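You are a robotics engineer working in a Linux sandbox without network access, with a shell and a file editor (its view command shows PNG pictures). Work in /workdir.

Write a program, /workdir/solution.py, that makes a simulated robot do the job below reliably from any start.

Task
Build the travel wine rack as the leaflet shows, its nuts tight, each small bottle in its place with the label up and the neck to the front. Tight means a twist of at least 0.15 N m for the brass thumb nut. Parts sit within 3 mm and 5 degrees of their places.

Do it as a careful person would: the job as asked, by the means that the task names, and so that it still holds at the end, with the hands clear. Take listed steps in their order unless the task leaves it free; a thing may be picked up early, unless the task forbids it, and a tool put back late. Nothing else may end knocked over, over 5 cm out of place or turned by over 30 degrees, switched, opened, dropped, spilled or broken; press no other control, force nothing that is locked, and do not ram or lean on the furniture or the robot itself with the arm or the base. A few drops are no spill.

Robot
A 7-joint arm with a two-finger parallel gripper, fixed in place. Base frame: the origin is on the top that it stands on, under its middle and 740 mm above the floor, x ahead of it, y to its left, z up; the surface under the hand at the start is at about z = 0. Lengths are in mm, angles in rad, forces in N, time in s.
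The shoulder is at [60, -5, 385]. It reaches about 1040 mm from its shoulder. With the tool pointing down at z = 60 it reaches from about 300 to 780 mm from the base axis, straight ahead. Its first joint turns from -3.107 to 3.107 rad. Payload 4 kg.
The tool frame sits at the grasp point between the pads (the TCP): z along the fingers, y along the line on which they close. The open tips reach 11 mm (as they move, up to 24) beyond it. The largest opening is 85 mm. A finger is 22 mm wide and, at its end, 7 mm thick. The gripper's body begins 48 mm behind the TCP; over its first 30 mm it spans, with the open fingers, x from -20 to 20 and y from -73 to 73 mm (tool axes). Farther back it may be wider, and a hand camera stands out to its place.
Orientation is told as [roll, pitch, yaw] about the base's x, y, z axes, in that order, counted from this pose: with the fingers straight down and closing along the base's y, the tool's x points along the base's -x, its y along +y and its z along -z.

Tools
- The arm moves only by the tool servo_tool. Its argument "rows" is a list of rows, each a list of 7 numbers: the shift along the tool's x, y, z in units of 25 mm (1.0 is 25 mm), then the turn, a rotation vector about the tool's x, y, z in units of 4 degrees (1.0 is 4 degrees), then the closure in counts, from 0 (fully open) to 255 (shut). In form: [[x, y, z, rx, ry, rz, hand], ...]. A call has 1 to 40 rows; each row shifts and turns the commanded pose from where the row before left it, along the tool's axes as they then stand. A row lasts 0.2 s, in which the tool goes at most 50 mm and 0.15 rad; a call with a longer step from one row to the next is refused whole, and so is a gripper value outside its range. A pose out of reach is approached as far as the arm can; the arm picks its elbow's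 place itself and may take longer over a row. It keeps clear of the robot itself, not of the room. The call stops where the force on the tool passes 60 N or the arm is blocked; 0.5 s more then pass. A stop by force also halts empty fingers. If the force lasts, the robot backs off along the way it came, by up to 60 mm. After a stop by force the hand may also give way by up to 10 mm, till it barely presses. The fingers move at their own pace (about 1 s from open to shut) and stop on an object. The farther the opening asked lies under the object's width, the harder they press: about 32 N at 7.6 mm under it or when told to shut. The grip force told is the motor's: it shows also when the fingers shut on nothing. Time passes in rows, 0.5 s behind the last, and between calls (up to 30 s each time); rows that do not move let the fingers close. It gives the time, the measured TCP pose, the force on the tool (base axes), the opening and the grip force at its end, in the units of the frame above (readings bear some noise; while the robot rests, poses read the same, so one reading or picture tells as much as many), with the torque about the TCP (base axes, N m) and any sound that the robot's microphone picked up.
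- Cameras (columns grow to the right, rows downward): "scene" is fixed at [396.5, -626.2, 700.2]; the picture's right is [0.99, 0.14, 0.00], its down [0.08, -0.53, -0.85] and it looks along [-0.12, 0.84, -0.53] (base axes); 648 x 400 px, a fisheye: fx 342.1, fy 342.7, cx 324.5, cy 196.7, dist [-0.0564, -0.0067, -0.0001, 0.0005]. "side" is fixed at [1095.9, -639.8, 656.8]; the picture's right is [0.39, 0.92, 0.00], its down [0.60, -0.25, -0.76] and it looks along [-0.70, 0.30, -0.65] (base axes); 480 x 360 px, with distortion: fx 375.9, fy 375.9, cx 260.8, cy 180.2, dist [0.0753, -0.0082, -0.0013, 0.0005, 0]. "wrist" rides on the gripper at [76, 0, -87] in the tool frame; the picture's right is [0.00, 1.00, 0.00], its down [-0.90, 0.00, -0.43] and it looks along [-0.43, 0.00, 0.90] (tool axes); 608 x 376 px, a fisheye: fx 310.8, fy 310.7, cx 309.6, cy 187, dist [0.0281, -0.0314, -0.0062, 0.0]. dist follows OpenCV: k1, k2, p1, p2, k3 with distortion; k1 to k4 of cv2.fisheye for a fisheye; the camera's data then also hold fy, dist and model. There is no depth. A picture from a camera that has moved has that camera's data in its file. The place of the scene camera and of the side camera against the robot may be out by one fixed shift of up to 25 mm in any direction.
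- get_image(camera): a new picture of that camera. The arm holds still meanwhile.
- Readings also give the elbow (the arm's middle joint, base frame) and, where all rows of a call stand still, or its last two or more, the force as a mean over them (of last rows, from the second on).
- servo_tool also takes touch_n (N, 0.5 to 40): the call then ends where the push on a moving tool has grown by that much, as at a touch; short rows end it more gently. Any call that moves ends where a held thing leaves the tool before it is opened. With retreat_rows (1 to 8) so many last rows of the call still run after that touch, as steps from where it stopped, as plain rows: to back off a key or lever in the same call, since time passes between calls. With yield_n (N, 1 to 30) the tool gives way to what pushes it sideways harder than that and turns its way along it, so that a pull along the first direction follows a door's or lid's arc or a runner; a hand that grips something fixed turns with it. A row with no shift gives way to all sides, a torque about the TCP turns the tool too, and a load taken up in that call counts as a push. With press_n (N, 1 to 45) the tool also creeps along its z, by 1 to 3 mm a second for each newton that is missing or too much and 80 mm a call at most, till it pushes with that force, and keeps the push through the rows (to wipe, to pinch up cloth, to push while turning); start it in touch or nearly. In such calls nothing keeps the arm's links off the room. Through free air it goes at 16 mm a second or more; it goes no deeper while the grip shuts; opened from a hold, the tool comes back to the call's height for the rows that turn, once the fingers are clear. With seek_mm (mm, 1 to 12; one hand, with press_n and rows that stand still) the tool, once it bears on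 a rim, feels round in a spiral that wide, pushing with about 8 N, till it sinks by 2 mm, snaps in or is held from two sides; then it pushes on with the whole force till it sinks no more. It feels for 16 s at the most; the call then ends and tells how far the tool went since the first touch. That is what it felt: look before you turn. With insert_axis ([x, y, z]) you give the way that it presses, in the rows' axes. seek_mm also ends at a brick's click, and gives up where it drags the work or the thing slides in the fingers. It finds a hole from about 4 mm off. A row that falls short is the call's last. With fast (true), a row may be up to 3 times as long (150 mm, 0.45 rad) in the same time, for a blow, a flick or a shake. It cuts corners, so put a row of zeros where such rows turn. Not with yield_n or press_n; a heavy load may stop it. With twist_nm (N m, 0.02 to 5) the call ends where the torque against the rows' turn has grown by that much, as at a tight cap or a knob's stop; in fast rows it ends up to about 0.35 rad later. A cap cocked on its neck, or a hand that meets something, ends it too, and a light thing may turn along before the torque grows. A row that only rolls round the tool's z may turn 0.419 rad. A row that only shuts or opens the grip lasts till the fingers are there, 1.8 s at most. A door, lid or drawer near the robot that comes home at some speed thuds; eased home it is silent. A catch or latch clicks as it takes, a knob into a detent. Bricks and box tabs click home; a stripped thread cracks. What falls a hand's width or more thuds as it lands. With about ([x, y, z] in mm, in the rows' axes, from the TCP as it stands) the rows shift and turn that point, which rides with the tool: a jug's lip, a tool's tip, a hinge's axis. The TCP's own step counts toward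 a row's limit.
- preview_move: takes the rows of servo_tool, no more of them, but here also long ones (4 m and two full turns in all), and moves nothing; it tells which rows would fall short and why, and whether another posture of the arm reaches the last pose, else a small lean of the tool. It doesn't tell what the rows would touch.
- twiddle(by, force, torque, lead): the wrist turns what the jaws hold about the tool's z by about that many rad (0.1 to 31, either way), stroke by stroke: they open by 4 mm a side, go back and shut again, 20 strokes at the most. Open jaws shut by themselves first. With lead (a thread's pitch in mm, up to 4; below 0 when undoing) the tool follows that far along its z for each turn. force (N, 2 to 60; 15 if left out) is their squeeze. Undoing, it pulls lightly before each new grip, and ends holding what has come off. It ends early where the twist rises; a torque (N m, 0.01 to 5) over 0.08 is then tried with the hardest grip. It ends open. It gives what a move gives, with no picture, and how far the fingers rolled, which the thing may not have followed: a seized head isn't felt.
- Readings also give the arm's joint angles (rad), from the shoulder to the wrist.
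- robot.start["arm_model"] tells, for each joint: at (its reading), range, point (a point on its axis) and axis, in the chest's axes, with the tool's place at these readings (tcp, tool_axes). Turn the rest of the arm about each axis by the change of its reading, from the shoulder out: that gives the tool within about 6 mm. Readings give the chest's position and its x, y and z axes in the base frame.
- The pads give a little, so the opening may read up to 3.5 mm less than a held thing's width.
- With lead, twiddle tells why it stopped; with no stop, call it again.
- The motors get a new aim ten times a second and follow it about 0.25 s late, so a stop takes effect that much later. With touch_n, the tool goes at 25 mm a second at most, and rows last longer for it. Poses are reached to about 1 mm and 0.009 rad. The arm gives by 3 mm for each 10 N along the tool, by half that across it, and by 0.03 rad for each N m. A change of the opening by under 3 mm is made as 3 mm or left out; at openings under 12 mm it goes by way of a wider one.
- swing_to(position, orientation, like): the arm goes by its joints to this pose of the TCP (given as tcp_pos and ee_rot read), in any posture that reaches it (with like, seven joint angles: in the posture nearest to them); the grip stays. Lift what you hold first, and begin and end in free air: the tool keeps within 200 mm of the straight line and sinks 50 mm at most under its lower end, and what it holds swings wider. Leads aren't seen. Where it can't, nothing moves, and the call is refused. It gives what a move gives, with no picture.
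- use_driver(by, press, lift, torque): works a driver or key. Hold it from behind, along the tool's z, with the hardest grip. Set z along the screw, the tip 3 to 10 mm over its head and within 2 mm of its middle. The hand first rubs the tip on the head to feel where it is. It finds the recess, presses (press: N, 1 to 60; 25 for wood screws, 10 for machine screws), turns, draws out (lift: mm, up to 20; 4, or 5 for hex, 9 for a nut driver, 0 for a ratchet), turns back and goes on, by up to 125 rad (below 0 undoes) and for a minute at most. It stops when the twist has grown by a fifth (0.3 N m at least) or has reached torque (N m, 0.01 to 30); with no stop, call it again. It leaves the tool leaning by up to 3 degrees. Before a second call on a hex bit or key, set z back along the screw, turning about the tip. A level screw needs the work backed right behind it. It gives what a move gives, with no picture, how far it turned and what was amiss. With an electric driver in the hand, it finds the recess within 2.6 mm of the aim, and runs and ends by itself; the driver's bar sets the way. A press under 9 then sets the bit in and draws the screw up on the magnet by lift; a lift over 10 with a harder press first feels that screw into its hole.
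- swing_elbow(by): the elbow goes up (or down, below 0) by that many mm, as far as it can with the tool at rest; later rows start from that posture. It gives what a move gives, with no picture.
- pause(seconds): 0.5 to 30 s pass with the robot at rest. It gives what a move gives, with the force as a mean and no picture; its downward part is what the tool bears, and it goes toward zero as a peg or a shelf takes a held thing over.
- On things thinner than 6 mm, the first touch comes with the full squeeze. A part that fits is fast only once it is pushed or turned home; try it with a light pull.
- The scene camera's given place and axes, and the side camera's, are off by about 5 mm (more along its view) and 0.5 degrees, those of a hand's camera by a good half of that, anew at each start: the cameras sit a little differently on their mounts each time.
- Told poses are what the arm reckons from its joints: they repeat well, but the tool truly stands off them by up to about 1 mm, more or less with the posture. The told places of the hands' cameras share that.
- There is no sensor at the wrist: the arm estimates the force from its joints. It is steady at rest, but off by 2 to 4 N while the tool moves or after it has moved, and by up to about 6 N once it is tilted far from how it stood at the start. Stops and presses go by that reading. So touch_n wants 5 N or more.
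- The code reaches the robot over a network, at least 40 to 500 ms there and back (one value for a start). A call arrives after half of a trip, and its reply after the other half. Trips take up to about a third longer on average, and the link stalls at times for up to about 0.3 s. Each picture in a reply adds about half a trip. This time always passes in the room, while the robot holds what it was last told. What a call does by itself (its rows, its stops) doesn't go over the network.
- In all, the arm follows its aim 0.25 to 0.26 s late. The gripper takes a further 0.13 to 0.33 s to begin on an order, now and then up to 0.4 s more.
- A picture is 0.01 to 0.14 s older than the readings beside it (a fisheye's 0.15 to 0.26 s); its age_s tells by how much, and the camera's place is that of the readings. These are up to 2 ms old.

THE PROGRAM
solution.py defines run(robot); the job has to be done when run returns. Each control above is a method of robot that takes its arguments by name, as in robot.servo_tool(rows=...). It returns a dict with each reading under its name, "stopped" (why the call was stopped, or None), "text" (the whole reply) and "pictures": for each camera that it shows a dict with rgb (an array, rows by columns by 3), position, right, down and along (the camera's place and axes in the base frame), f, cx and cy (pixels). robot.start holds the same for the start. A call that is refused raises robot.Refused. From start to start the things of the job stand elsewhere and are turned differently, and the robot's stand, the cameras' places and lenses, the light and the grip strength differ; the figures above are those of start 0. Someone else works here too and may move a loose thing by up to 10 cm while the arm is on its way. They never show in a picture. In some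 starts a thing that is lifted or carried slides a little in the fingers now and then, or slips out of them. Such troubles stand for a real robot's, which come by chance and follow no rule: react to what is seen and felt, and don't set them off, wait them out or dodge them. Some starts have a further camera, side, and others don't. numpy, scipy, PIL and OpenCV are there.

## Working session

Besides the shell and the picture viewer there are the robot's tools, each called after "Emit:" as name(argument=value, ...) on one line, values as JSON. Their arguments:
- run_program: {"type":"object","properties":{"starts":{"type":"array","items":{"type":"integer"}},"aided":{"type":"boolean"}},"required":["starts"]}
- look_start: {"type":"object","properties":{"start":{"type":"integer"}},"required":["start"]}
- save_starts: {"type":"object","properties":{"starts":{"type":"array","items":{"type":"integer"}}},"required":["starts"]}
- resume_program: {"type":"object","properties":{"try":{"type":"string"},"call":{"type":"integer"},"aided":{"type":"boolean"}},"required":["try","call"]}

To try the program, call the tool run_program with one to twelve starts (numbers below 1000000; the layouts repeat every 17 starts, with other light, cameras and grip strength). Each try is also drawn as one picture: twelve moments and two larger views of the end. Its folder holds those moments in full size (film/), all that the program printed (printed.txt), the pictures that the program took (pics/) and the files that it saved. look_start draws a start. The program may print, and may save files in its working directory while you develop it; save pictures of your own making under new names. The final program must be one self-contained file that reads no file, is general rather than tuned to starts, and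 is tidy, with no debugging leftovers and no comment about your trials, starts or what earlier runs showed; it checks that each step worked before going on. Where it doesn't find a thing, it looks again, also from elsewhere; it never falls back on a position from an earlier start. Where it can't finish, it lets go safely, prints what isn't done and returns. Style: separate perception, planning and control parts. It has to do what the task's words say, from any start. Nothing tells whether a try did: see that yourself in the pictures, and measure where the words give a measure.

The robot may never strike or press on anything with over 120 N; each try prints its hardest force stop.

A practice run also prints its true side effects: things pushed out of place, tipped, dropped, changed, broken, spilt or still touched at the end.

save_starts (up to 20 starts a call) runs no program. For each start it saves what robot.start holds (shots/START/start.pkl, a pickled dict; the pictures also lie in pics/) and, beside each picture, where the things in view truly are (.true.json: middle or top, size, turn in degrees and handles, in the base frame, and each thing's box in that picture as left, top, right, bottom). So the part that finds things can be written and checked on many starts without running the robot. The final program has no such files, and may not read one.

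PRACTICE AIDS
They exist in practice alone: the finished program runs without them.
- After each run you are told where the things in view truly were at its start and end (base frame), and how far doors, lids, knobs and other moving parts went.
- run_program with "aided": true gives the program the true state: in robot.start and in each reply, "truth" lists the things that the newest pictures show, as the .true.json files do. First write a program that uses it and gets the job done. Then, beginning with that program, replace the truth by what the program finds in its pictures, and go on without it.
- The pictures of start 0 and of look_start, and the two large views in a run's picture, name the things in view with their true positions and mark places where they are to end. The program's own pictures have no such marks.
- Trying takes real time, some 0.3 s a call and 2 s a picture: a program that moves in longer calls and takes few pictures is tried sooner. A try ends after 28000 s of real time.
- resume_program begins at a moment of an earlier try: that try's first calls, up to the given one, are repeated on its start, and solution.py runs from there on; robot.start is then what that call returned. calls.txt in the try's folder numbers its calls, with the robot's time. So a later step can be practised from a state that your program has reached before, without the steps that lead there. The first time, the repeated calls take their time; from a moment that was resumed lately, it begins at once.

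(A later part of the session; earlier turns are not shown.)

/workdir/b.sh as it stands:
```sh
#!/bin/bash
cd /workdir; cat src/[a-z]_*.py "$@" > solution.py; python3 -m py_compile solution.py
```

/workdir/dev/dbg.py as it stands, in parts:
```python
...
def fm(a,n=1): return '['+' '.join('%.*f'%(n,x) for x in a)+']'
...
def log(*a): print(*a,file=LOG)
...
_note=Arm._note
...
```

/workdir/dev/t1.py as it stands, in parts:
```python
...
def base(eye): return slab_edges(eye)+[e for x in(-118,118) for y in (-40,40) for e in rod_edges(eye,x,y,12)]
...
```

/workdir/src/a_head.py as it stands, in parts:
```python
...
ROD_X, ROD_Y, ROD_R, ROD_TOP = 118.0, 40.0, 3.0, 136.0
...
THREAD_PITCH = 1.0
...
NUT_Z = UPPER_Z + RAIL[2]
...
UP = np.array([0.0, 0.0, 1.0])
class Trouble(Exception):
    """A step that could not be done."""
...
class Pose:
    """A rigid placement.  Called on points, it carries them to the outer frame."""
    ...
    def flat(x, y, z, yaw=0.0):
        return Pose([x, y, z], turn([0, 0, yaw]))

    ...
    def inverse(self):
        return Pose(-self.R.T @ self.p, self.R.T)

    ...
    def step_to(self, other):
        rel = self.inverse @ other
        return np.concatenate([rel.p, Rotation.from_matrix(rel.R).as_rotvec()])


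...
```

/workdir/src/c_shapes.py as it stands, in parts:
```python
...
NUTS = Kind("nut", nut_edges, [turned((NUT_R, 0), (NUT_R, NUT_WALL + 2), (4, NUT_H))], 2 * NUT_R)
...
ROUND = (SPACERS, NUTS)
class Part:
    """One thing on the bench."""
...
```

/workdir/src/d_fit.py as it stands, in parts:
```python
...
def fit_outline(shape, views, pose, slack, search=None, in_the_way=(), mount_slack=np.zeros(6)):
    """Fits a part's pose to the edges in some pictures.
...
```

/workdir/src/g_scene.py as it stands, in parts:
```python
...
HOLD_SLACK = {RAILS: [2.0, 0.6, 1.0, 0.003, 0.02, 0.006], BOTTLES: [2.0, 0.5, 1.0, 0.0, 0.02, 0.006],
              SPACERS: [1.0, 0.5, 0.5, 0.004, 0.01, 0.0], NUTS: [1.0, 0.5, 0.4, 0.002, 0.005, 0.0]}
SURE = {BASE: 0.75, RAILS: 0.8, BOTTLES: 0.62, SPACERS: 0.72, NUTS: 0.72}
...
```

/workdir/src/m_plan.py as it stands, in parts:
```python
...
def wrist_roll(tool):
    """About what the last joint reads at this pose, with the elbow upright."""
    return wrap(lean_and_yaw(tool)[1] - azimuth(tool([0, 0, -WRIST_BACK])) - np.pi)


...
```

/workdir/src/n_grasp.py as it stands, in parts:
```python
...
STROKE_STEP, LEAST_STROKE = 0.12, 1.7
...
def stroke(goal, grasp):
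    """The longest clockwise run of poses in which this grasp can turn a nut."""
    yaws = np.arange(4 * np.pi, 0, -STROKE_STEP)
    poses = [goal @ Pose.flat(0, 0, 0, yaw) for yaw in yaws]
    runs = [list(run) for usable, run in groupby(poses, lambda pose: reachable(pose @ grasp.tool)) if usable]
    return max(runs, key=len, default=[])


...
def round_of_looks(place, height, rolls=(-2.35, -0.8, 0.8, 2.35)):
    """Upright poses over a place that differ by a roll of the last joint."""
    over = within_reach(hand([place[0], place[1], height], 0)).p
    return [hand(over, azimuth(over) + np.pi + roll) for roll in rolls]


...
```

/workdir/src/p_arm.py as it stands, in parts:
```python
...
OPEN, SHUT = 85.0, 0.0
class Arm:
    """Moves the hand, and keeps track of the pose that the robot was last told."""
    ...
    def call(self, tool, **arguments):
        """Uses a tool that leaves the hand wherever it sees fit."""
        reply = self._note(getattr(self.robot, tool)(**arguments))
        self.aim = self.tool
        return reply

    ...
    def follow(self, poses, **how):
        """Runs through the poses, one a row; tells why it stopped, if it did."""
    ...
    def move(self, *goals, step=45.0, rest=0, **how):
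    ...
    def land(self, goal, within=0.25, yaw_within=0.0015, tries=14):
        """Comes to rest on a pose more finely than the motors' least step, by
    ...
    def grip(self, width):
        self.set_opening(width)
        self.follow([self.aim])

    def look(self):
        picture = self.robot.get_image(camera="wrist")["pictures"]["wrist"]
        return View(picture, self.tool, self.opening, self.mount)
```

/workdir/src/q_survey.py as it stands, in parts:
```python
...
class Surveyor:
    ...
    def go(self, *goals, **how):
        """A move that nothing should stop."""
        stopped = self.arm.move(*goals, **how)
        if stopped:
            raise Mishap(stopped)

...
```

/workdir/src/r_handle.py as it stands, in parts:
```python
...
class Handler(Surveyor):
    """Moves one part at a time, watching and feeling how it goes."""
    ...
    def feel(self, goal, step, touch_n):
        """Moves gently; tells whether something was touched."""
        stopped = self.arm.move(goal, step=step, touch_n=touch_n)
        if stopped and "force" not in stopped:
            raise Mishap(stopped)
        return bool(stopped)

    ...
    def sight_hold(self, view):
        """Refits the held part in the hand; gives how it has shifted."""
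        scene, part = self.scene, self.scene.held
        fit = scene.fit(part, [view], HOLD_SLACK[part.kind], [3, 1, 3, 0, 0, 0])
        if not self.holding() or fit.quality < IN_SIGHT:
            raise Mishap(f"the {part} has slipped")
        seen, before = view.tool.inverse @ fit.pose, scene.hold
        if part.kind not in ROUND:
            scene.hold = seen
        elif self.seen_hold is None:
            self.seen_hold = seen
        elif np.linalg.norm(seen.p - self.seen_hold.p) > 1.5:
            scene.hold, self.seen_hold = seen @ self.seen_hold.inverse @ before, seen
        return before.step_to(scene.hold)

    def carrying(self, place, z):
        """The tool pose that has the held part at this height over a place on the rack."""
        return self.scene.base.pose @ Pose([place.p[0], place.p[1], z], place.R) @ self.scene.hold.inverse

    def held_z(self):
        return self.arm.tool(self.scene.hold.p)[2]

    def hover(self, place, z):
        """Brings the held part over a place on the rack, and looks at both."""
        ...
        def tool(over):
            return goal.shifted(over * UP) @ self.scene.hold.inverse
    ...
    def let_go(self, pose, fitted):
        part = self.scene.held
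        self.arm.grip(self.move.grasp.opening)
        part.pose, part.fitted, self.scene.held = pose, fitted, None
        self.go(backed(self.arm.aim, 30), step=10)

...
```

View /tmp/a.png

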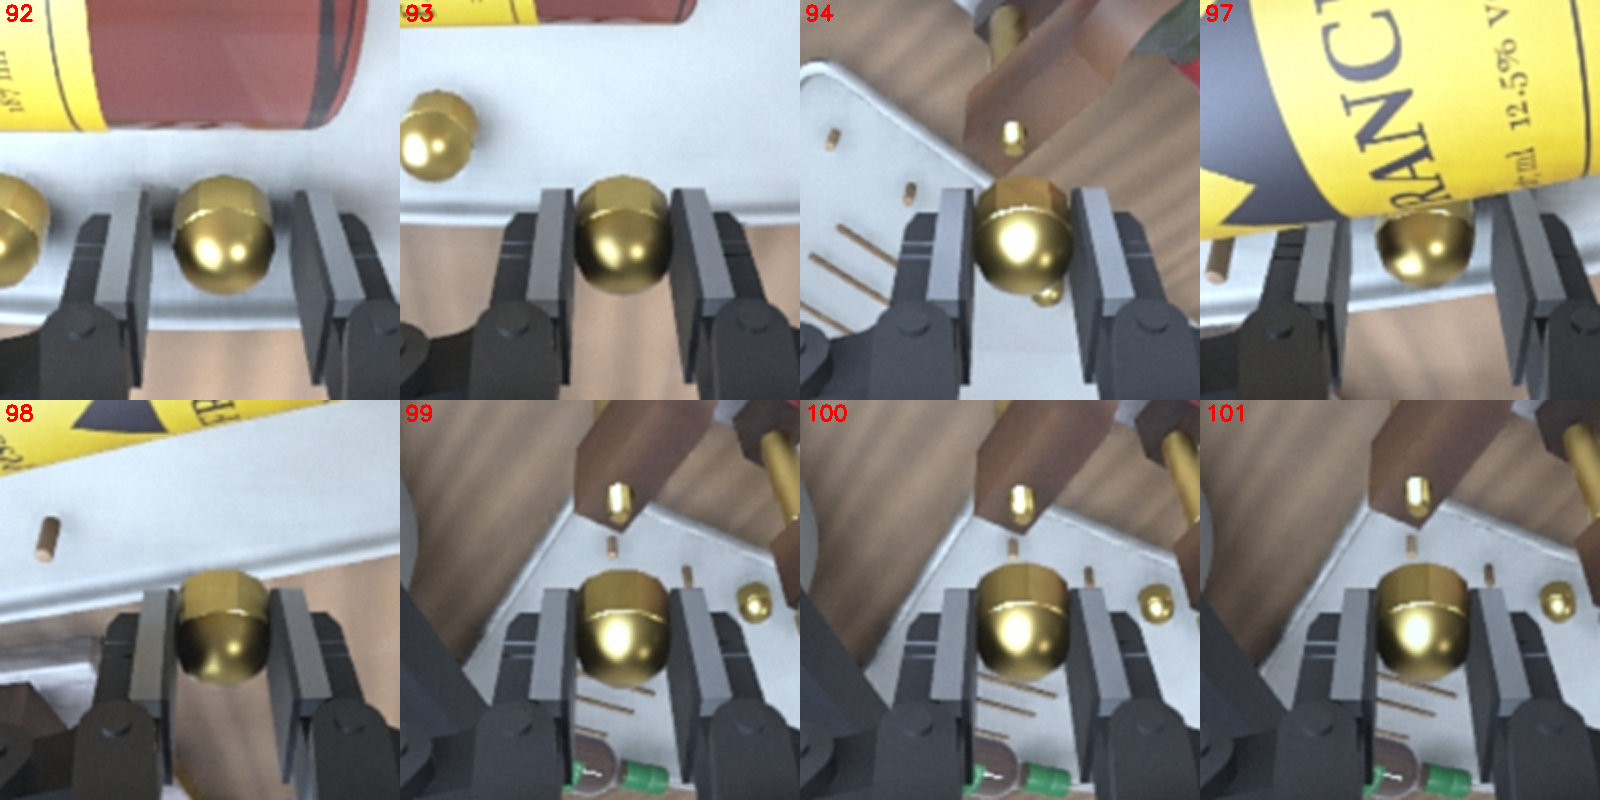

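```bash
cd /workdir && cat runs/013_start38/printed.txt | tail -5; grep -n twiddle runs/011_*/calls.txt; grep -n -B1 twiddle runs/011_*/calls.txt | head -3
python3 - <<'E'
import re
p='/workdir/src/g_scene.py'; s=open(p).read()
s=s.replace("SPACERS: [1.0, 0.5, 0.5, 0.004, 0.01, 0.0], NUTS: [1.0, 0.5, 0.4, 0.002, 0.005, 0.0]}","SPACERS: [0.0, 0.5, 2.0, 0.004, 0.01, 0.0], NUTS: [0.0, 0.5, 2.0, 0.0, 0.0, 0.0]}")
open(p,'w').write(s)
p='/workdir/src/r_handle.py'; s=open(p).read()
s=s.replace("[3, 1, 3, 0, 0, 0])","[3 * (part.kind not in ROUND), 1, 4, 0, 0, 0])")
open(p,'w').write(s)
E
cat > dev/e14.py <<'E'

def _screw(self, place):
    arm, scene, grasp = self.arm, self.scene, self.move.grasp
    run = [scene.base.pose.inverse @ pose for pose in stroke(scene.base.pose @ place, grasp)]
    NUTN[0]+=1
    self.hover(run[0], ROD_TOP+28)
    aim=run[0]@Pose.flat(*[(2.5,0),(-1.5,2)][NUTN[0]%2],0)
    self.go(self.carrying(aim, ROD_TOP + 12))
    self.feel(self.carrying(aim, ROD_TOP -4), 3, 6)
    axis=(arm.aim.R.T@-UP).tolist()
    r=arm.call('servo_tool',rows=[[0,0,0,0,0,0,255]]*5,press_n=8,seek_mm=4,insert_axis=axis); log(r['text'][:700]); log('z',self.held_z())
    log('off',fm((scene.base.pose.inverse@arm.tool@scene.hold).p-run[0].p,2))
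    self.sight_hold(arm.look())
    top, turned = self.held_z(), 0.0
    def turning(pose, angle):
        return self.carrying(pose, max(top - THREAD_PITCH * angle / (2 * np.pi), NUT_Z))
    def still():
        r=arm.robot.pause(seconds=1.0); arm._note(r); return np.array([*arm.torque,arm.force[2]])
    arm.land(turning(run[0], turned), 0.4, 0.02, 3)
    hard=0
    while turned < 48 and hard<3:
        poses=[turning(pose, turned + STROKE_STEP * i) for i, pose in enumerate(run)]
        stopped = arm.follow(poses, **({'twist_nm':0.5} if hard<2 else {}))
        n=len(run)-1
        if stopped:
            n=int(np.argmin([np.abs(p.step_to(arm.tool)[3:]).sum() for p in poses])); a=still(); log('  after stop',fm(a,2),n)
            c=arm.aim@scene.hold
            arm.follow([Pose.flat(*c.p,-.06)@Pose(-c.p)@arm.aim]*3)
        turned += STROKE_STEP * n
        a=still(); arm.grip(grasp.opening); b=still(); log('STROKE %.1f'%turned,fm(a-b,2))
        hard+= abs((a-b)[2])>.12
        arm.follow([turning(pose, turned) for pose in run[:n+1][::-1]])
        arm.land(turning(run[0], turned), 0.4, 0.02, 3)
        p=Part(NUTS,arm.tool@scene.hold); f=fit_outline(nut_edges,[arm.look()],p.pose,[0,.5,3,0,0,0]); log('  nut z %.1f q%.2f'%(f.pose.p[2],f.quality))
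        arm.grip(SHUT)
    self.let_go(scene.base.pose @ place, True)
    if NUTN[0]==2: raise Trouble('enough')
NUTN=[0]
Handler.screw=_screw
E
./b.sh dev/dbg.py dev/e14.py; echo 013_start38/ck0386.pkl > dev/resume
```

```text
mishap: the nut does not go onto the rods
Stopped: no recovery. Not done: four nuts, the upper bottles.
333:333 626.4 s twiddle
335:335 698.4 s twiddle
337:337 736.7 s twiddle
339:339 748.3 s twiddle
332-332 562.2 s servo_tool
333:333 626.4 s twiddle
334-334 626.5 s get_image
```

Emit:
resume_program(try="013_start38", call=386)

```text
start 38: the program ran to its end; ended at 1620 s after 344 calls; force stops 0; side effects: none; picture: runs/014_start38/film.png
truly, at the start (base frame, mm): marble rack base middle [353.0, 113.0, 68.0], turned 45.0 degrees; small green-labelled bottle middle [118.0, -278.0, 30.0], turned -132.0 degrees; small red-labelled bottle middle [165.0, -221.0, 30.0], turned 48.0 degrees; small blue-labelled bottle middle [218.0, -169.0, 30.0], turned -132.0 degrees; walnut rail middle [286.0, -294.0, 20.0], turned 48.0 degrees; brass spacer middle [209.0, -72.0, 31.0], turned 48.0 degrees; walnut rail middle [326.0, -331.0, 20.0], turned 48.0 degrees; brass spacer middle [246.0, -106.0, 31.0], turned 48.0 degrees; small white-labelled bottle middle [709.0, 328.0, 30.0], turned 45.0 degrees; small purple-labelled bottle middle [660.0, 272.0, 30.0], turned -135.0 degrees; small yellow-labelled bottle middle [604.0, 223.0, 30.0], turned 45.0 degrees; walnut rail middle [735.0, 157.0, 20.0], turned 45.0 degrees; brass spacer middle [510.0, 224.0, 31.0], turned 45.0 degrees; walnut rail middle [774.0, 119.0, 20.0], turned 45.0 degrees; brass spacer middle [545.0, 189.0, 31.0], turned 45.0 degrees; brass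 thumb nut middle [283.0, -139.0, 16.0], turned 48.0 degrees
truly, at the end (base frame, mm): marble rack base middle [352.0, 113.0, 68.0], turned 45.0 degrees; small green-labelled bottle middle [118.0, -278.0, 30.0], turned -132.0 degrees; small red-labelled bottle middle [331.0, 39.0, 59.0], turned -136.0 degrees; small blue-labelled bottle middle [427.0, 135.0, 59.0], turned -135.0 degrees; walnut rail middle [324.0, 142.0, 113.0], turned -135.0 degrees; brass spacer middle [408.0, 226.0, 72.0], turned 106.0 degrees; walnut rail middle [380.0, 85.0, 31.0], turned -135.0 degrees; brass spacer middle [240.0, 60.0, 72.0], turned 106.0 degrees; small white-labelled bottle middle [379.0, 86.0, 59.0], turned -136.0 degrees; small purple-labelled bottle middle [660.0, 272.0, 30.0], turned -135.0 degrees; small yellow-labelled bottle middle [604.0, 223.0, 30.0], turned 45.0 degrees; walnut rail middle [324.0, 143.0, 31.0], turned 45.0 degrees; brass spacer middle [297.0, 3.0, 72.0], turned 49.0 degrees; walnut rail middle [380.0, 85.0, 113.0], turned 45.0 degrees; brass spacer middle [464.0, 169.0, 72.0], turned 56.0 degrees; brass thumb nut middle [283.0, -139.0, 16.0], turned 48.0 degrees
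Stopped: enough. Not done: four nuts, the upper bottles.
```

```bash
cd /workdir; grep -v -e "grip0" -e "grip31" -e land runs/014_start38/log.txt | cut -c1-420 | awk '/^    >tw/{print substr($0,1,135), substr($0,140,45); next}{print}' | head -130
```

```text
== TAKE nut [615.8 118.0 5.0 0.0 -0.0 -135.0] to [-118.0 -40.0 128.0 0.0 0.0 180.0] pitch,roll [-4.0 0.0] c386
  L0  nut [-0.7 0.1 -0.0 0.0 -0.0 -0.0] q0.99 dome1.0 flank0.9 foot1.0
  L1  nut [0.3 0.1 -0.0 0.0 -0.0 0.0] q0.99 dome1.0 flank0.9 foot1.0
    >to c392 t826 [616.7 120.1 30.4] e [-0.4 1.1 -2.0 -0.3 0.1 0.2] F [1.1 -1.3 1.3] T [0.44 0.15 0.24] w 31.1 J [-0.16 0.38] 0.55 
  L2  nut [0.3 0.6 -0.1 -0.0 -0.0 -0.0] q0.84 dome1.0 flank0.3 foot1.0
  L3 HELD nut [0.0 -0.4 0.2 -0.0 0.0 0.0] q1.00 dome1.0 foot1.0
  L4 HELD nut [0.0 -0.4 0.1 0.0 0.0 0.0] q0.97 dome0.9 foot1.0
  L4  base [0.0 0.0 -0.0 -0.0 -0.0 -0.7] q0.89 rod0.7 slab1.0 tip0.8
    >to c406 t852 [300.0 4.2 164.3] e [0.0 0.0 0.0 0.0 0.0 0.0] F [-0.5 0.4 2.7] T [0.36 0.01 -0.01] w 22.0 J [-0.25 0.91] 1.44 stopped in row 6: the force on the tool changed by as much as was asked; the commanded pose now lies on the ro
      z 136.2
    servo_tool c407 t859 [297.7 4.2 161.6] e [0.0 0.0 0.0 0.0 0.0 0.0] F [0.7 0.0 2.1] T [0.16 0.08 0.00] w 21.2 J [-0.25 0.91] 1.45 stopped in row 5: it sank and bears again, or is held from two sides; the commanded pose is now the measured o
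t: 859.1
tcp_pos: [297.7, 4.2, 161.6]
ee_rot: [-0.007, -0.068, -1.585]
contact_force: [0.7, 0.0, 2.1]
mean force: [-0.99, -0.68, 9.14]
wrist_torque: [0.16, 0.08, 0.0]
gripper_width: 21.2
grip_force: 43.6
joint angles: [-0.094, 0.407, -0.246, 2.482, 0.536, 0.323, 0.909]
elbow: [223.9, -21.0, 772.1]
joints allow a turn about the tool's z of: [5.934, -2.967]
the tool went since the first touch: [-2.6, 0.2, -2.5]
chest position: [0.1, -0.0, 384.7]
chest axes: [[1.0, 0.0, 0.0], [0.0, 1.0, 0.0], [0.0, 0.0, 1.0]]
stopped in row 5: it sank and bears again, or is held from two sides; the commanded pose is now the measured one
z 133.53856450192916
off [0.97 0.99 5.81]
  L5 HELD nut [0.0 -0.5 1.3 0.0 -0.0 0.0] q1.00 dome1.0 foot1.0
    >tw c413 t874 [297.5 0.1 161.1] e [-0.7 0.4 0.3 -0.1 0.3 0.4] F [1.9 7.7 -1.7] T [0.29 -0.04 0.32] w 20.9 J [0.32 -0.83] -1.47  
STROKE 3.1 [0.15 0.01 -0.02 -0.80]
  nut z 133.3 q0.95
    >tw c423 t901 [297.3 -0.2 160.7] e [-0.9 0.1 0.4 0.1 0.0 0.1] F [-0.8 0.4 0.3] T [-0.06 -0.01 0.05] w 20.9 J [0.29 -0.83] -1.47  
STROKE 6.2 [0.00 0.00 0.01 0.10]
  nut z 132.3 q0.86
    >tw c432 t925 [297.4 0.4 160.6] e [-0.8 0.7 0.8 0.2 0.2 0.0] F [0.3 4.1 1.0] T [0.11 -0.04 0.13] w 20.9 J [0.29 -0.84] -1.47  
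STROKE 9.4 [0.22 -0.12 0.08 -0.20]
  nut z 131.7 q0.95
    >tw c441 t949 [297.4 0.5 159.6] e [-0.8 0.8 0.3 0.3 0.1 -0.2] F [-0.3 5.3 -0.1] T [0.22 0.02 0.20] w 20.9 J [0.27 -0.83] -1.48  
STROKE 12.5 [-0.05 -0.05 0.04 -0.40]
  nut z 131.3 q0.89
    >tw c449 t971 [297.5 0.2 160.6] e [-0.7 0.5 1.8 0.4 0.1 0.0] F [-1.2 5.9 0.3] T [0.03 -0.04 0.16] w 20.9 J [0.27 -0.84] -1.47  
STROKE 15.6 [-0.08 0.01 0.13 -0.50]
  nut z 131.1 q0.87
    >tw c458 t995 [297.3 0.2 158.7] e [-0.9 0.5 0.4 0.1 0.1 -0.2] F [-2.4 2.4 0.0] T [0.34 0.11 0.13] w 20.9 J [0.27 -0.84] -1.48  
STROKE 18.7 [0.25 -0.11 0.05 0.40]
  nut z 130.2 q0.84
    >tw c468 t1021 [297.6 0.5 158.0] e [-0.6 0.8 0.1 0.2 0.1 0.0] F [-3.1 2.7 1.9] T [-0.03 -0.13 0.14] w 20.9 J [0.26 -0.84] -1.47  
STROKE 21.8 [0.08 -0.11 0.09 1.30]
  nut z 130.2 q0.94
    >tw c477 t1044 [297.6 -0.1 157.9] e [-0.6 0.2 0.5 0.3 0.2 0.0] F [-1.1 2.9 0.9] T [-0.08 0.00 0.25] w 20.9 J [0.26 -0.83] -1.47  
STROKE 25.0 [-0.19 -0.12 0.16 0.40]
  nut z 129.2 q0.90
STROKE 28.1 [-0.14 -0.02 0.04 -0.30]
  nut z 129.0 q0.81
STROKE 31.2 [-0.22 0.21 0.14 -0.20]
  nut z 128.2 q0.87
== TAKE nut [580.6 153.6 5.0 0.0 -0.0 -150.0] to [-118.0 40.0 128.0 0.0 0.0 180.0] pitch,roll [-16.0 0.0] c508
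  L16  nut [-0.4 -0.4 -0.0 0.0 -0.0 0.0] q1.00 dome1.0 flank1.0 foot1.0
  L17  nut [0.5 0.3 -0.1 -0.0 -0.0 -0.0] q0.98 dome1.0 flank0.9 foot1.0
    >to c514 t1131 [584.6 155.7 32.9] e [-0.5 -0.6 -0.9 -0.4 -0.1 -0.0] F [1.4 -0.6 2.2] T [0.32 0.06 0.05] w 30.8 J [-0.11 0.10] 0.20 
  L18  nut [-0.2 -0.3 -0.0 -0.0 -0.0 -0.0] q0.85 dome0.9 flank0.8
  L19 HELD nut [0.0 0.2 0.4 -0.0 0.0 0.0] q0.89 dome0.8 foot1.0
  L20 HELD nut [0.0 0.7 0.5 0.0 0.0 -0.0] q0.96 dome1.0 foot0.9
  L20  base [0.9 2.2 0.1 -0.0 0.0 0.1] q0.84 rod0.5 slab1.0 tip0.3
    >to c526 t1152 [241.5 63.6 162.6] e [0.0 0.0 0.0 0.0 0.0 0.0] F [1.1 -0.3 2.3] T [0.29 0.16 0.17] w 21.2 J [-0.25 0.13] 0.77 stopped in row 6: the force on the tool changed by as much as was asked; the commanded pose now lies on the ro
      z 133.4
    servo_tool c527 t1157 [241.7 63.9 162.3] e [0.0 0.0 0.0 0.0 0.0 0.0] F [2.3 -1.6 2.3] T [0.36 0.26 0.06] w 20.9 J [-0.24 0.10] 0.72 stopped in row 5: it sank and bears again, or is held from two sides; the commanded pose is now the measured o
t: 1157.3
tcp_pos: [241.7, 63.9, 162.3]
ee_rot: [0.014, -0.284, -1.77]
contact_force: [2.3, -1.6, 2.3]
mean force: [1.29, -0.81, 9.3]
wrist_torque: [0.36, 0.26, 0.06]
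gripper_width: 20.9
grip_force: 44.0
joint angles: [0.464, 0.452, -0.239, 2.482, 0.618, 0.52, 0.098]
elbow: [224.9, 77.1, 764.0]
joints allow a turn about the tool's z of: [5.76, -4.189]
the tool went since the first touch: [0.2, 0.3, -0.2]
chest position: [0.1, -0.0, 384.7]
chest axes: [[1.0, 0.0, 0.0], [0.0, 1.0, 0.0], [0.0, 0.0, 1.0]]
stopped in row 5: it sank and bears again, or is held from two sides; the commanded pose is now the measured one
z 133.05798559558747
off [-0.52 -0.77 5.20]
  L21 HELD nut [-0.0 0.1 1.1 -0.0 -0.0 0.0] q0.88 dome0.8 foot1.0
    >tw c533 t1171 [244.6 55.0 162.4] e [0.8 -1.1 0.6 0.1 0.0 0.7] F [3.4 -5.9 -3.2] T [-0.14 0.20 0.12] w 20.9 J [-0.07 -0.40] -0.72  
STROKE 2.2 [-0.13 -0.06 -0.05 -3.90]
  nut z 133.7 q0.70
    >tw c543 t1194 [244.8 54.7 161.6] e [1.0 -1.4 0.1 0.1 -0.1 -0.1] F [1.9 -2.8 0.1] T [-0.08 -0.26 0.10] w 21.2 J [-0.06 -0.39] -0.72 
STROKE 4.3 [0.01 -0.23 0.03 0.10]
  nut z 133.3 q0.68
    >tw c552 t1216 [244.9 54.8 161.6] e [1.1 -1.3 0.5 -0.1 -0.3 -0.1] F [3.1 -2.8 2.3] T [-0.07 -0.08 0.21] w 22.0 J [-0.05 -0.39] -0.7 
STROKE 6.5 [-0.02 -0.13 -0.02 0.20]
  nut z 133.5 q0.86
    >tw c561 t1237 [244.8 55.0 161.2] e [1.0 -1.1 0.4 -0.1 -0.5 -0.2] F [3.9 -2.8 1.9] T [-0.18 0.02 0.26] w 21.6 J [-0.05 -0.38] -0.73 
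STROKE 8.6 [-0.16 -0.05 0.07 0.50]
  nut z 132.7 q0.86
    >tw c570 t1258 [244.2 55.4 161.6] e [0.4 -0.7 1.1 -0.2 -0.3 -0.4] F [3.3 -1.4 0.3] T [0.04 0.09 0.26] w 20.3 J [-0.04 -0.38] -0.74  
STROKE 10.8 [-0.04 -0.09 -0.07 -0.40]
  nut z 132.8 q0.79
    >tw c581 t1284 [244.7 55.0 160.4] e [0.9 -1.1 0.3 -0.0 -0.4 -0.3] F [3.7 -4.1 1.0] T [0.07 -0.05 0.18] w 21.2 J [-0.04 -0.37] -0.73 
STROKE 13.0 [0.00 -0.09 0.05 0.20]
  nut z 132.1 q0.78
    >tw c592 t1309 [244.7 55.3 160.1] e [0.9 -0.8 0.3 -0.2 -0.3 -0.4] F [0.4 -2.8 0.5] T [0.01 0.09 0.17] w 22.0 J [-0.04 -0.37] -0.74  
STROKE 15.1 [-0.12 -0.11 0.02 0.20]
  nut z 131.9 q0.83
    >tw c603 t1334 [244.2 55.4 159.6] e [0.4 -0.7 0.2 -0.1 -0.4 -0.1] F [2.6 -0.8 1.4] T [-0.10 0.07 0.26] w 21.6 J [-0.04 -0.36] -0.73 
STROKE 17.3 [-0.20 0.01 -0.04 0.80]
  nut z 131.4 q0.95
    >tw c612 t1355 [244.4 55.4 159.9] e [0.6 -0.7 0.8 -0.1 -0.3 0.1] F [1.4 -2.1 1.6] T [-0.13 0.22 0.30] w 20.9 J [-0.04 -0.36] -0.73  
STROKE 19.4 [-0.08 -0.07 0.07 0.90]
  nut z 130.9 q0.90
    >tw c620 t1373 [244.4 55.5 160.0] e [0.6 -0.6 1.3 -0.1 -0.4 -0.0] F [3.9 2.8 0.7] T [-0.04 0.09 0.12] w 21.2 J [-0.03 -0.36] -0.73  
STROKE 21.6 [-0.20 -0.06 -0.01 0.90]
  nut z 130.4 q0.92
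    >tw c631 t1399 [244.0 55.7 159.1] e [0.2 -0.4 0.7 0.1 -0.2 -0.0] F [1.4 -0.1 -1.6] T [0.02 0.14 0.24] w 22.0 J [-0.04 -0.35] -0.73  
STROKE 23.8 [-0.10 0.02 -0.02 -3.80]
  nut z 130.8 q0.87
    >tw c640 t1420 [244.6 55.0 158.7] e [0.8 -1.1 0.6 0.0 -0.4 -0.3] F [2.7 -1.7 0.0] T [0.00 0.02 0.15] w 21.6 J [-0.04 -0.35] -0.73  
STROKE 25.9 [-0.24 0.23 0.04 -0.40]
  nut z 130.1 q0.86
    >tw c651 t1445 [244.4 55.5 158.2] e [0.6 -0.6 0.5 0.0 -0.4 -0.2] F [0.3 -2.8 0.5] T [0.17 0.14 0.15] w 20.3 J [-0.04 -0.35] -0.73  
STROKE 28.1 [0.23 0.21 -0.05 1.30]
  nut z 129.8 q0.87
    >tw c660 t1466 [244.4 55.1 158.2] e [0.6 -1.0 0.8 -0.0 -0.2 -0.2] F [1.3 -0.2 0.4] T [-0.21 -0.26 0.08] w 21.2 J [-0.03 -0.35] -0.7 
STROKE 30.2 [-0.15 -0.27 0.08 0.60]
  nut z 129.6 q0.84
    >tw c669 t1487 [244.1 55.9 158.1] e [0.3 -0.2 1.0 0.1 -0.1 0.1] F [0.7 -1.2 0.9] T [0.13 0.06 0.18] w 22.0 J [-0.03 -0.35] -0.73  
STROKE 32.4 [-0.19 -0.02 0.10 0.20]
```

```bash
cd /workdir && grep -v -e "grip0" -e "grip31" -e land runs/014_start38/log.txt | cut -c1-420 | awk '/^    >tw/{print substr($0,1,135), substr($0,140,45); next}{print}' | tail -n +131; grep -c SOUND runs/014_start38/log.txt; tail -12 runs/014_start38/log.txt | cut -c1-150; grep -n -i -e "twiddle" -A12 runs/011_*/printed.txt | cut -c1-250 | head -50
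```

```text
  nut z 129.1 q0.92
    >tw c678 t1507 [244.3 55.3 156.9] e [0.5 -0.8 -0.2 -0.1 -0.5 0.1] F [2.6 -1.0 0.6] T [-0.06 -0.05 0.14] w 21.6 J [-0.04 -0.35] -0.7 
STROKE 34.6 [-0.24 -0.01 0.10 0.80]
  nut z 128.5 q0.89
    >tw c689 t1533 [243.9 55.8 156.8] e [0.1 -0.3 -0.3 0.1 -0.3 0.1] F [1.0 3.2 1.1] T [0.23 -0.26 0.07] w 20.9 J [-0.04 -0.34] -0.73  
STROKE 36.7 [0.02 -0.03 0.00 0.10]
  nut z 128.7 q0.68
    >tw c699 t1558 [243.6 56.3 157.9] e [-0.2 0.2 0.8 -0.0 -0.0 0.8] F [-0.9 -1.9 0.2] T [0.14 -0.02 0.25] w 21.2 J [-0.05 -0.37] -0.72 
STROKE 38.9 [0.14 -0.13 0.26 -0.10]
  nut z 127.9 q0.95
    >tw c709 t1578 [243.4 63.5 158.7] e [0.0 0.0 0.0 0.0 0.0 0.0] F [-0.9 -0.8 0.5] T [0.51 -0.11 0.11] w 20.9 J [-0.17 0.05] 0.40 stop in row 7: the torque grew by the amount asked
  after stop [0.35 -0.14 0.25 0.60] 4
STROKE 39.4 [0.25 0.01 0.28 0.30]
  nut z 128.4 q0.83
STROKE 41.5 [-0.24 0.11 0.15 -0.10]
  nut z 128.5 q0.89
0
  after stop [0.35 -0.14 0.25 0.60] 4
    grip31 c713 t1585 [243.8 63.4 158.6] e [0.2 0.1 -0.1 0.3 0.2 0.1] F [1.5 -0.9 1.2] T [0.28 0.05 -0.03] w 30.8 J [-0.17 0.04] 0.37 
STROKE 39.4 [0.25 0.01 0.28 0.30]
    land2 c718 t1595 [241.8 64.7 157.4] e [0.3 0.0 0.3 -0.0 -0.1 0.1] F [-0.6 -0.6 0.1] T [0.29 -0.19 0.05] w 30.8 J [-0.18 0.14] 0.77 
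  nut z 128.4 q0.83
    grip0 c720 t1597 [241.0 64.9 157.5] e [-0.5 0.2 0.4 -0.0 -0.0 0.2] F [-2.8 -0.2 0.4] T [0.44 -0.19 -0.09] w 22.0 J [-0.18 0.14] 0.77 
    grip31 c723 t1606 [243.7 55.8 158.0] e [-0.1 -0.3 0.9 0.3 -0.1 -0.2] F [-0.1 -0.7 1.4] T [0.19 -0.08 0.13] w 30.8 J [-0.05 -0.36] -0.73 
STROKE 41.5 [-0.24 0.11 0.15 -0.10]
    land0 c726 t1615 [241.8 64.6 157.1] e [0.3 -0.1 -0.0 0.2 0.2 -0.2] F [0.7 -0.9 1.1] T [0.35 0.03 0.00] w 30.8 J [-0.18 0.16] 0.78 
  nut z 128.5 q0.89
    grip0 c728 t1617 [241.1 65.0 157.4] e [-0.4 0.3 0.3 0.2 0.4 -0.2] F [-1.7 0.9 2.8] T [0.31 0.27 0.11] w 22.0 J [-0.18 0.16] 0.77 
    grip31 c729 t1618 [241.0 65.1 157.4] e [-0.5 0.4 0.3 -0.0 -0.1 -0.2] F [0.8 -0.9 1.4] T [0.34 0.07 0.02] w 30.8 J [-0.18 0.14] 0.76 
```

```bash
cd /workdir && : > dev/resume && cat > dev/e15.py <<'E'

def run(robot):
    a=Arm(robot)
    def st(tag): print(tag,'t%.1f'%a.reply['t'],fm(a.tool.p),fm(a.joints,2),'%.2f'%wrist_roll(a.tool),fm(a.torque,2),a.reply['stopped'])
    for xy in ((330,0),(480,100)):
        p=round_of_looks(xy,300,(2.6,))[0]
        a.move(p,rest=3); a.call('swing_elbow',by=300); a.move(p,rest=3); st('start')
        for dz in (0,0.06):
            for s in (1,-1):
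                try:
                    a.call('servo_tool',rows=[[0,0,s*dz/25,0,0,s*5.9,0]]*13); st('roll %d %.2f'%(s,dz))
                except robot.Refused as e: print('refused',e)
        for s in (1,-1):
            a.call('servo_tool',rows=[[0,0,0,0,0,s*2.,0]]*38); st('slow %d'%s)
    a.call('servo_tool',rows=[[0,0,0,0,0,0,255]]); print(a.reply['grip_force'],a.opening)
E
./b.sh dev/dbg.py dev/e15.py
```

```text
(no output)
```

Emit:
run_program(starts=[0])

```text
start 0: the program ran to its end; ended at 94 s after 20 calls; force stops 0; side effects: none; picture: runs/015_start0/film.png
truly, at the start (base frame, mm): marble rack base middle [358.0, -259.0, 68.0], turned -151.0 degrees; small green-labelled bottle middle [-63.0, -290.0, 30.0], turned -179.0 degrees; small red-labelled bottle middle [11.0, -285.0, 30.0], turned 1.0 degrees; small blue-labelled bottle middle [85.0, -288.0, 30.0], turned -179.0 degrees; walnut rail middle [41.0, -424.0, 20.0], turned 1.0 degrees; brass spacer middle [151.0, -216.0, 31.0], turned 1.0 degrees; walnut rail middle [41.0, -478.0, 20.0], turned 1.0 degrees; brass spacer middle [151.0, -266.0, 31.0], turned 1.0 degrees; small white-labelled bottle middle [783.0, -270.0, 30.0], turned 0.0 degrees; small purple-labelled bottle middle [709.0, -274.0, 30.0], turned 180.0 degrees; small yellow-labelled bottle middle [635.0, -270.0, 30.0], turned 0.0 degrees; walnut rail middle [681.0, -409.0, 20.0], turned 0.0 degrees; brass spacer middle [569.0, -202.0, 31.0], turned 0.0 degrees; walnut rail middle [681.0, -463.0, 20.0], turned 0.0 degrees; brass spacer middle [569.0, -252.0, 31.0], turned 0.0 degrees; brass thumb nut middle [152.0, -316.0, 16.0], turned 1.0 degrees
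truly, at the end (base frame, mm): marble rack base middle [358.0, -259.0, 68.0], turned -151.0 degrees; small green-labelled bottle middle [-63.0, -290.0, 30.0], turned -179.0 degrees; small red-labelled bottle middle [11.0, -285.0, 30.0], turned 1.0 degrees; small blue-labelled bottle middle [85.0, -288.0, 30.0], turned -179.0 degrees; walnut rail middle [41.0, -424.0, 20.0], turned 1.0 degrees; brass spacer middle [151.0, -216.0, 31.0], turned 1.0 degrees; walnut rail middle [41.0, -478.0, 20.0], turned 1.0 degrees; brass spacer middle [151.0, -266.0, 31.0], turned 1.0 degrees; small white-labelled bottle middle [783.0, -270.0, 30.0], turned 0.0 degrees; small purple-labelled bottle middle [709.0, -274.0, 30.0], turned 180.0 degrees; small yellow-labelled bottle middle [635.0, -270.0, 30.0], turned 0.0 degrees; walnut rail middle [681.0, -409.0, 20.0], turned 0.0 degrees; brass spacer middle [569.0, -202.0, 31.0], turned 0.0 degrees; walnut rail middle [681.0, -463.0, 20.0], turned 0.0 degrees; brass spacer middle [569.0, -252.0, 31.0], turned 0.0 degrees; brass thumb nut middle [152.0, -316.0, 16.0], turned 1.0 degrees
start t12.7 [331.0 -0.2 299.9] [-0.34 0.07 -0.35 2.17 0.03 0.90 2.57] 2.60 [0.06 -0.02 0.11] None
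roll 1 0.00 t18.2 [331.6 6.7 303.1] [1.33 0.41 1.77 2.22 -0.51 1.07 -1.17] -1.86 [-0.08 0.04 0.08] stopped in row 12: the arm was blocked (forearm on something outside); the commanded pose is now the measured one
roll -1 0.00 t24.3 [331.5 6.5 302.9] [-1.23 0.31 -1.45 2.16 0.34 0.94 3.06] -2.79 [0.31 0.24 0.11] None
roll 1 0.06 t30.0 [331.6 6.7 302.0] [0.02 0.04 0.04 2.19 -0.05 0.89 -1.83] -1.87 [0.44 0.14 0.13] None
roll -1 0.06 t35.1 [332.3 7.2 303.3] [-1.04 0.95 -1.93 2.16 0.87 1.45 2.27] -2.79 [0.25 0.14 0.27] None
slow 1 t43.3 [331.6 6.7 303.2] [-0.74 0.08 -0.75 2.17 0.02 0.89 -1.87] -1.82 [-0.03 -0.09 0.09] None
slow -1 t51.4 [332.1 6.3 303.3] [-1.05 0.93 -1.92 2.16 0.86 1.42 2.29] -2.78 [0.34 0.20 0.12] None
start t57.7 [479.8 100.2 299.7] [-0.04 0.43 -0.39 1.71 0.19 1.03 2.43] 2.60 [0.23 0.26 0.09] None
roll 1 0.00 t62.7 [480.0 100.0 299.5] [1.07 0.95 1.66 1.75 -0.95 1.54 -1.82] -2.76 [0.12 0.01 0.18] None
roll -1 0.00 t67.2 [479.3 100.4 299.5] [-0.53 1.03 -1.63 1.70 1.03 1.56 1.66] 2.61 [0.26 0.10 0.11] None
roll 1 0.06 t71.6 [480.1 102.3 304.3] [1.07 0.98 1.71 1.75 -0.98 1.59 -1.80] -2.75 [0.25 -0.09 0.07] None
roll -1 0.06 t76.1 [479.9 100.0 300.4] [-0.54 1.01 -1.62 1.70 1.01 1.54 1.67] 2.60 [0.13 0.02 0.10] None
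slow 1 t84.2 [479.4 99.9 299.7] [0.01 0.42 -0.31 1.71 0.15 1.03 -2.85] -2.71 [0.21 0.15 0.06] None
slow -1 t92.4 [479.5 100.1 299.9] [-0.54 1.01 -1.61 1.69 1.01 1.54 1.68] 2.60 [0.20 0.04 0.07] None
23.2 0.0
```

```bash
cd /workdir && ls runs/015_start0/film; python3 - <<'E'
import cv2,glob,numpy as np
fs=sorted(glob.glob('/workdir/runs/015_start0/film/*.png'))
a=[cv2.imread(f) for f in fs[1:4]]; print([x.shape for x in a])
cv2.imwrite('/tmp/a.png',np.hstack([cv2.resize(x,(520,int(520*x.shape[0]/x.shape[1]))) for x in a]))
E
```

```text
00_0s.png
01_9s.png
02_18s.png
03_30s.png
04_35s.png
05_43s.png
06_51s.png
07_58s.png
08_63s.png
09_84s.png
10_92s.png
11_94s.png
[(400, 640, 3), (400, 640, 3), (400, 640, 3)]
```

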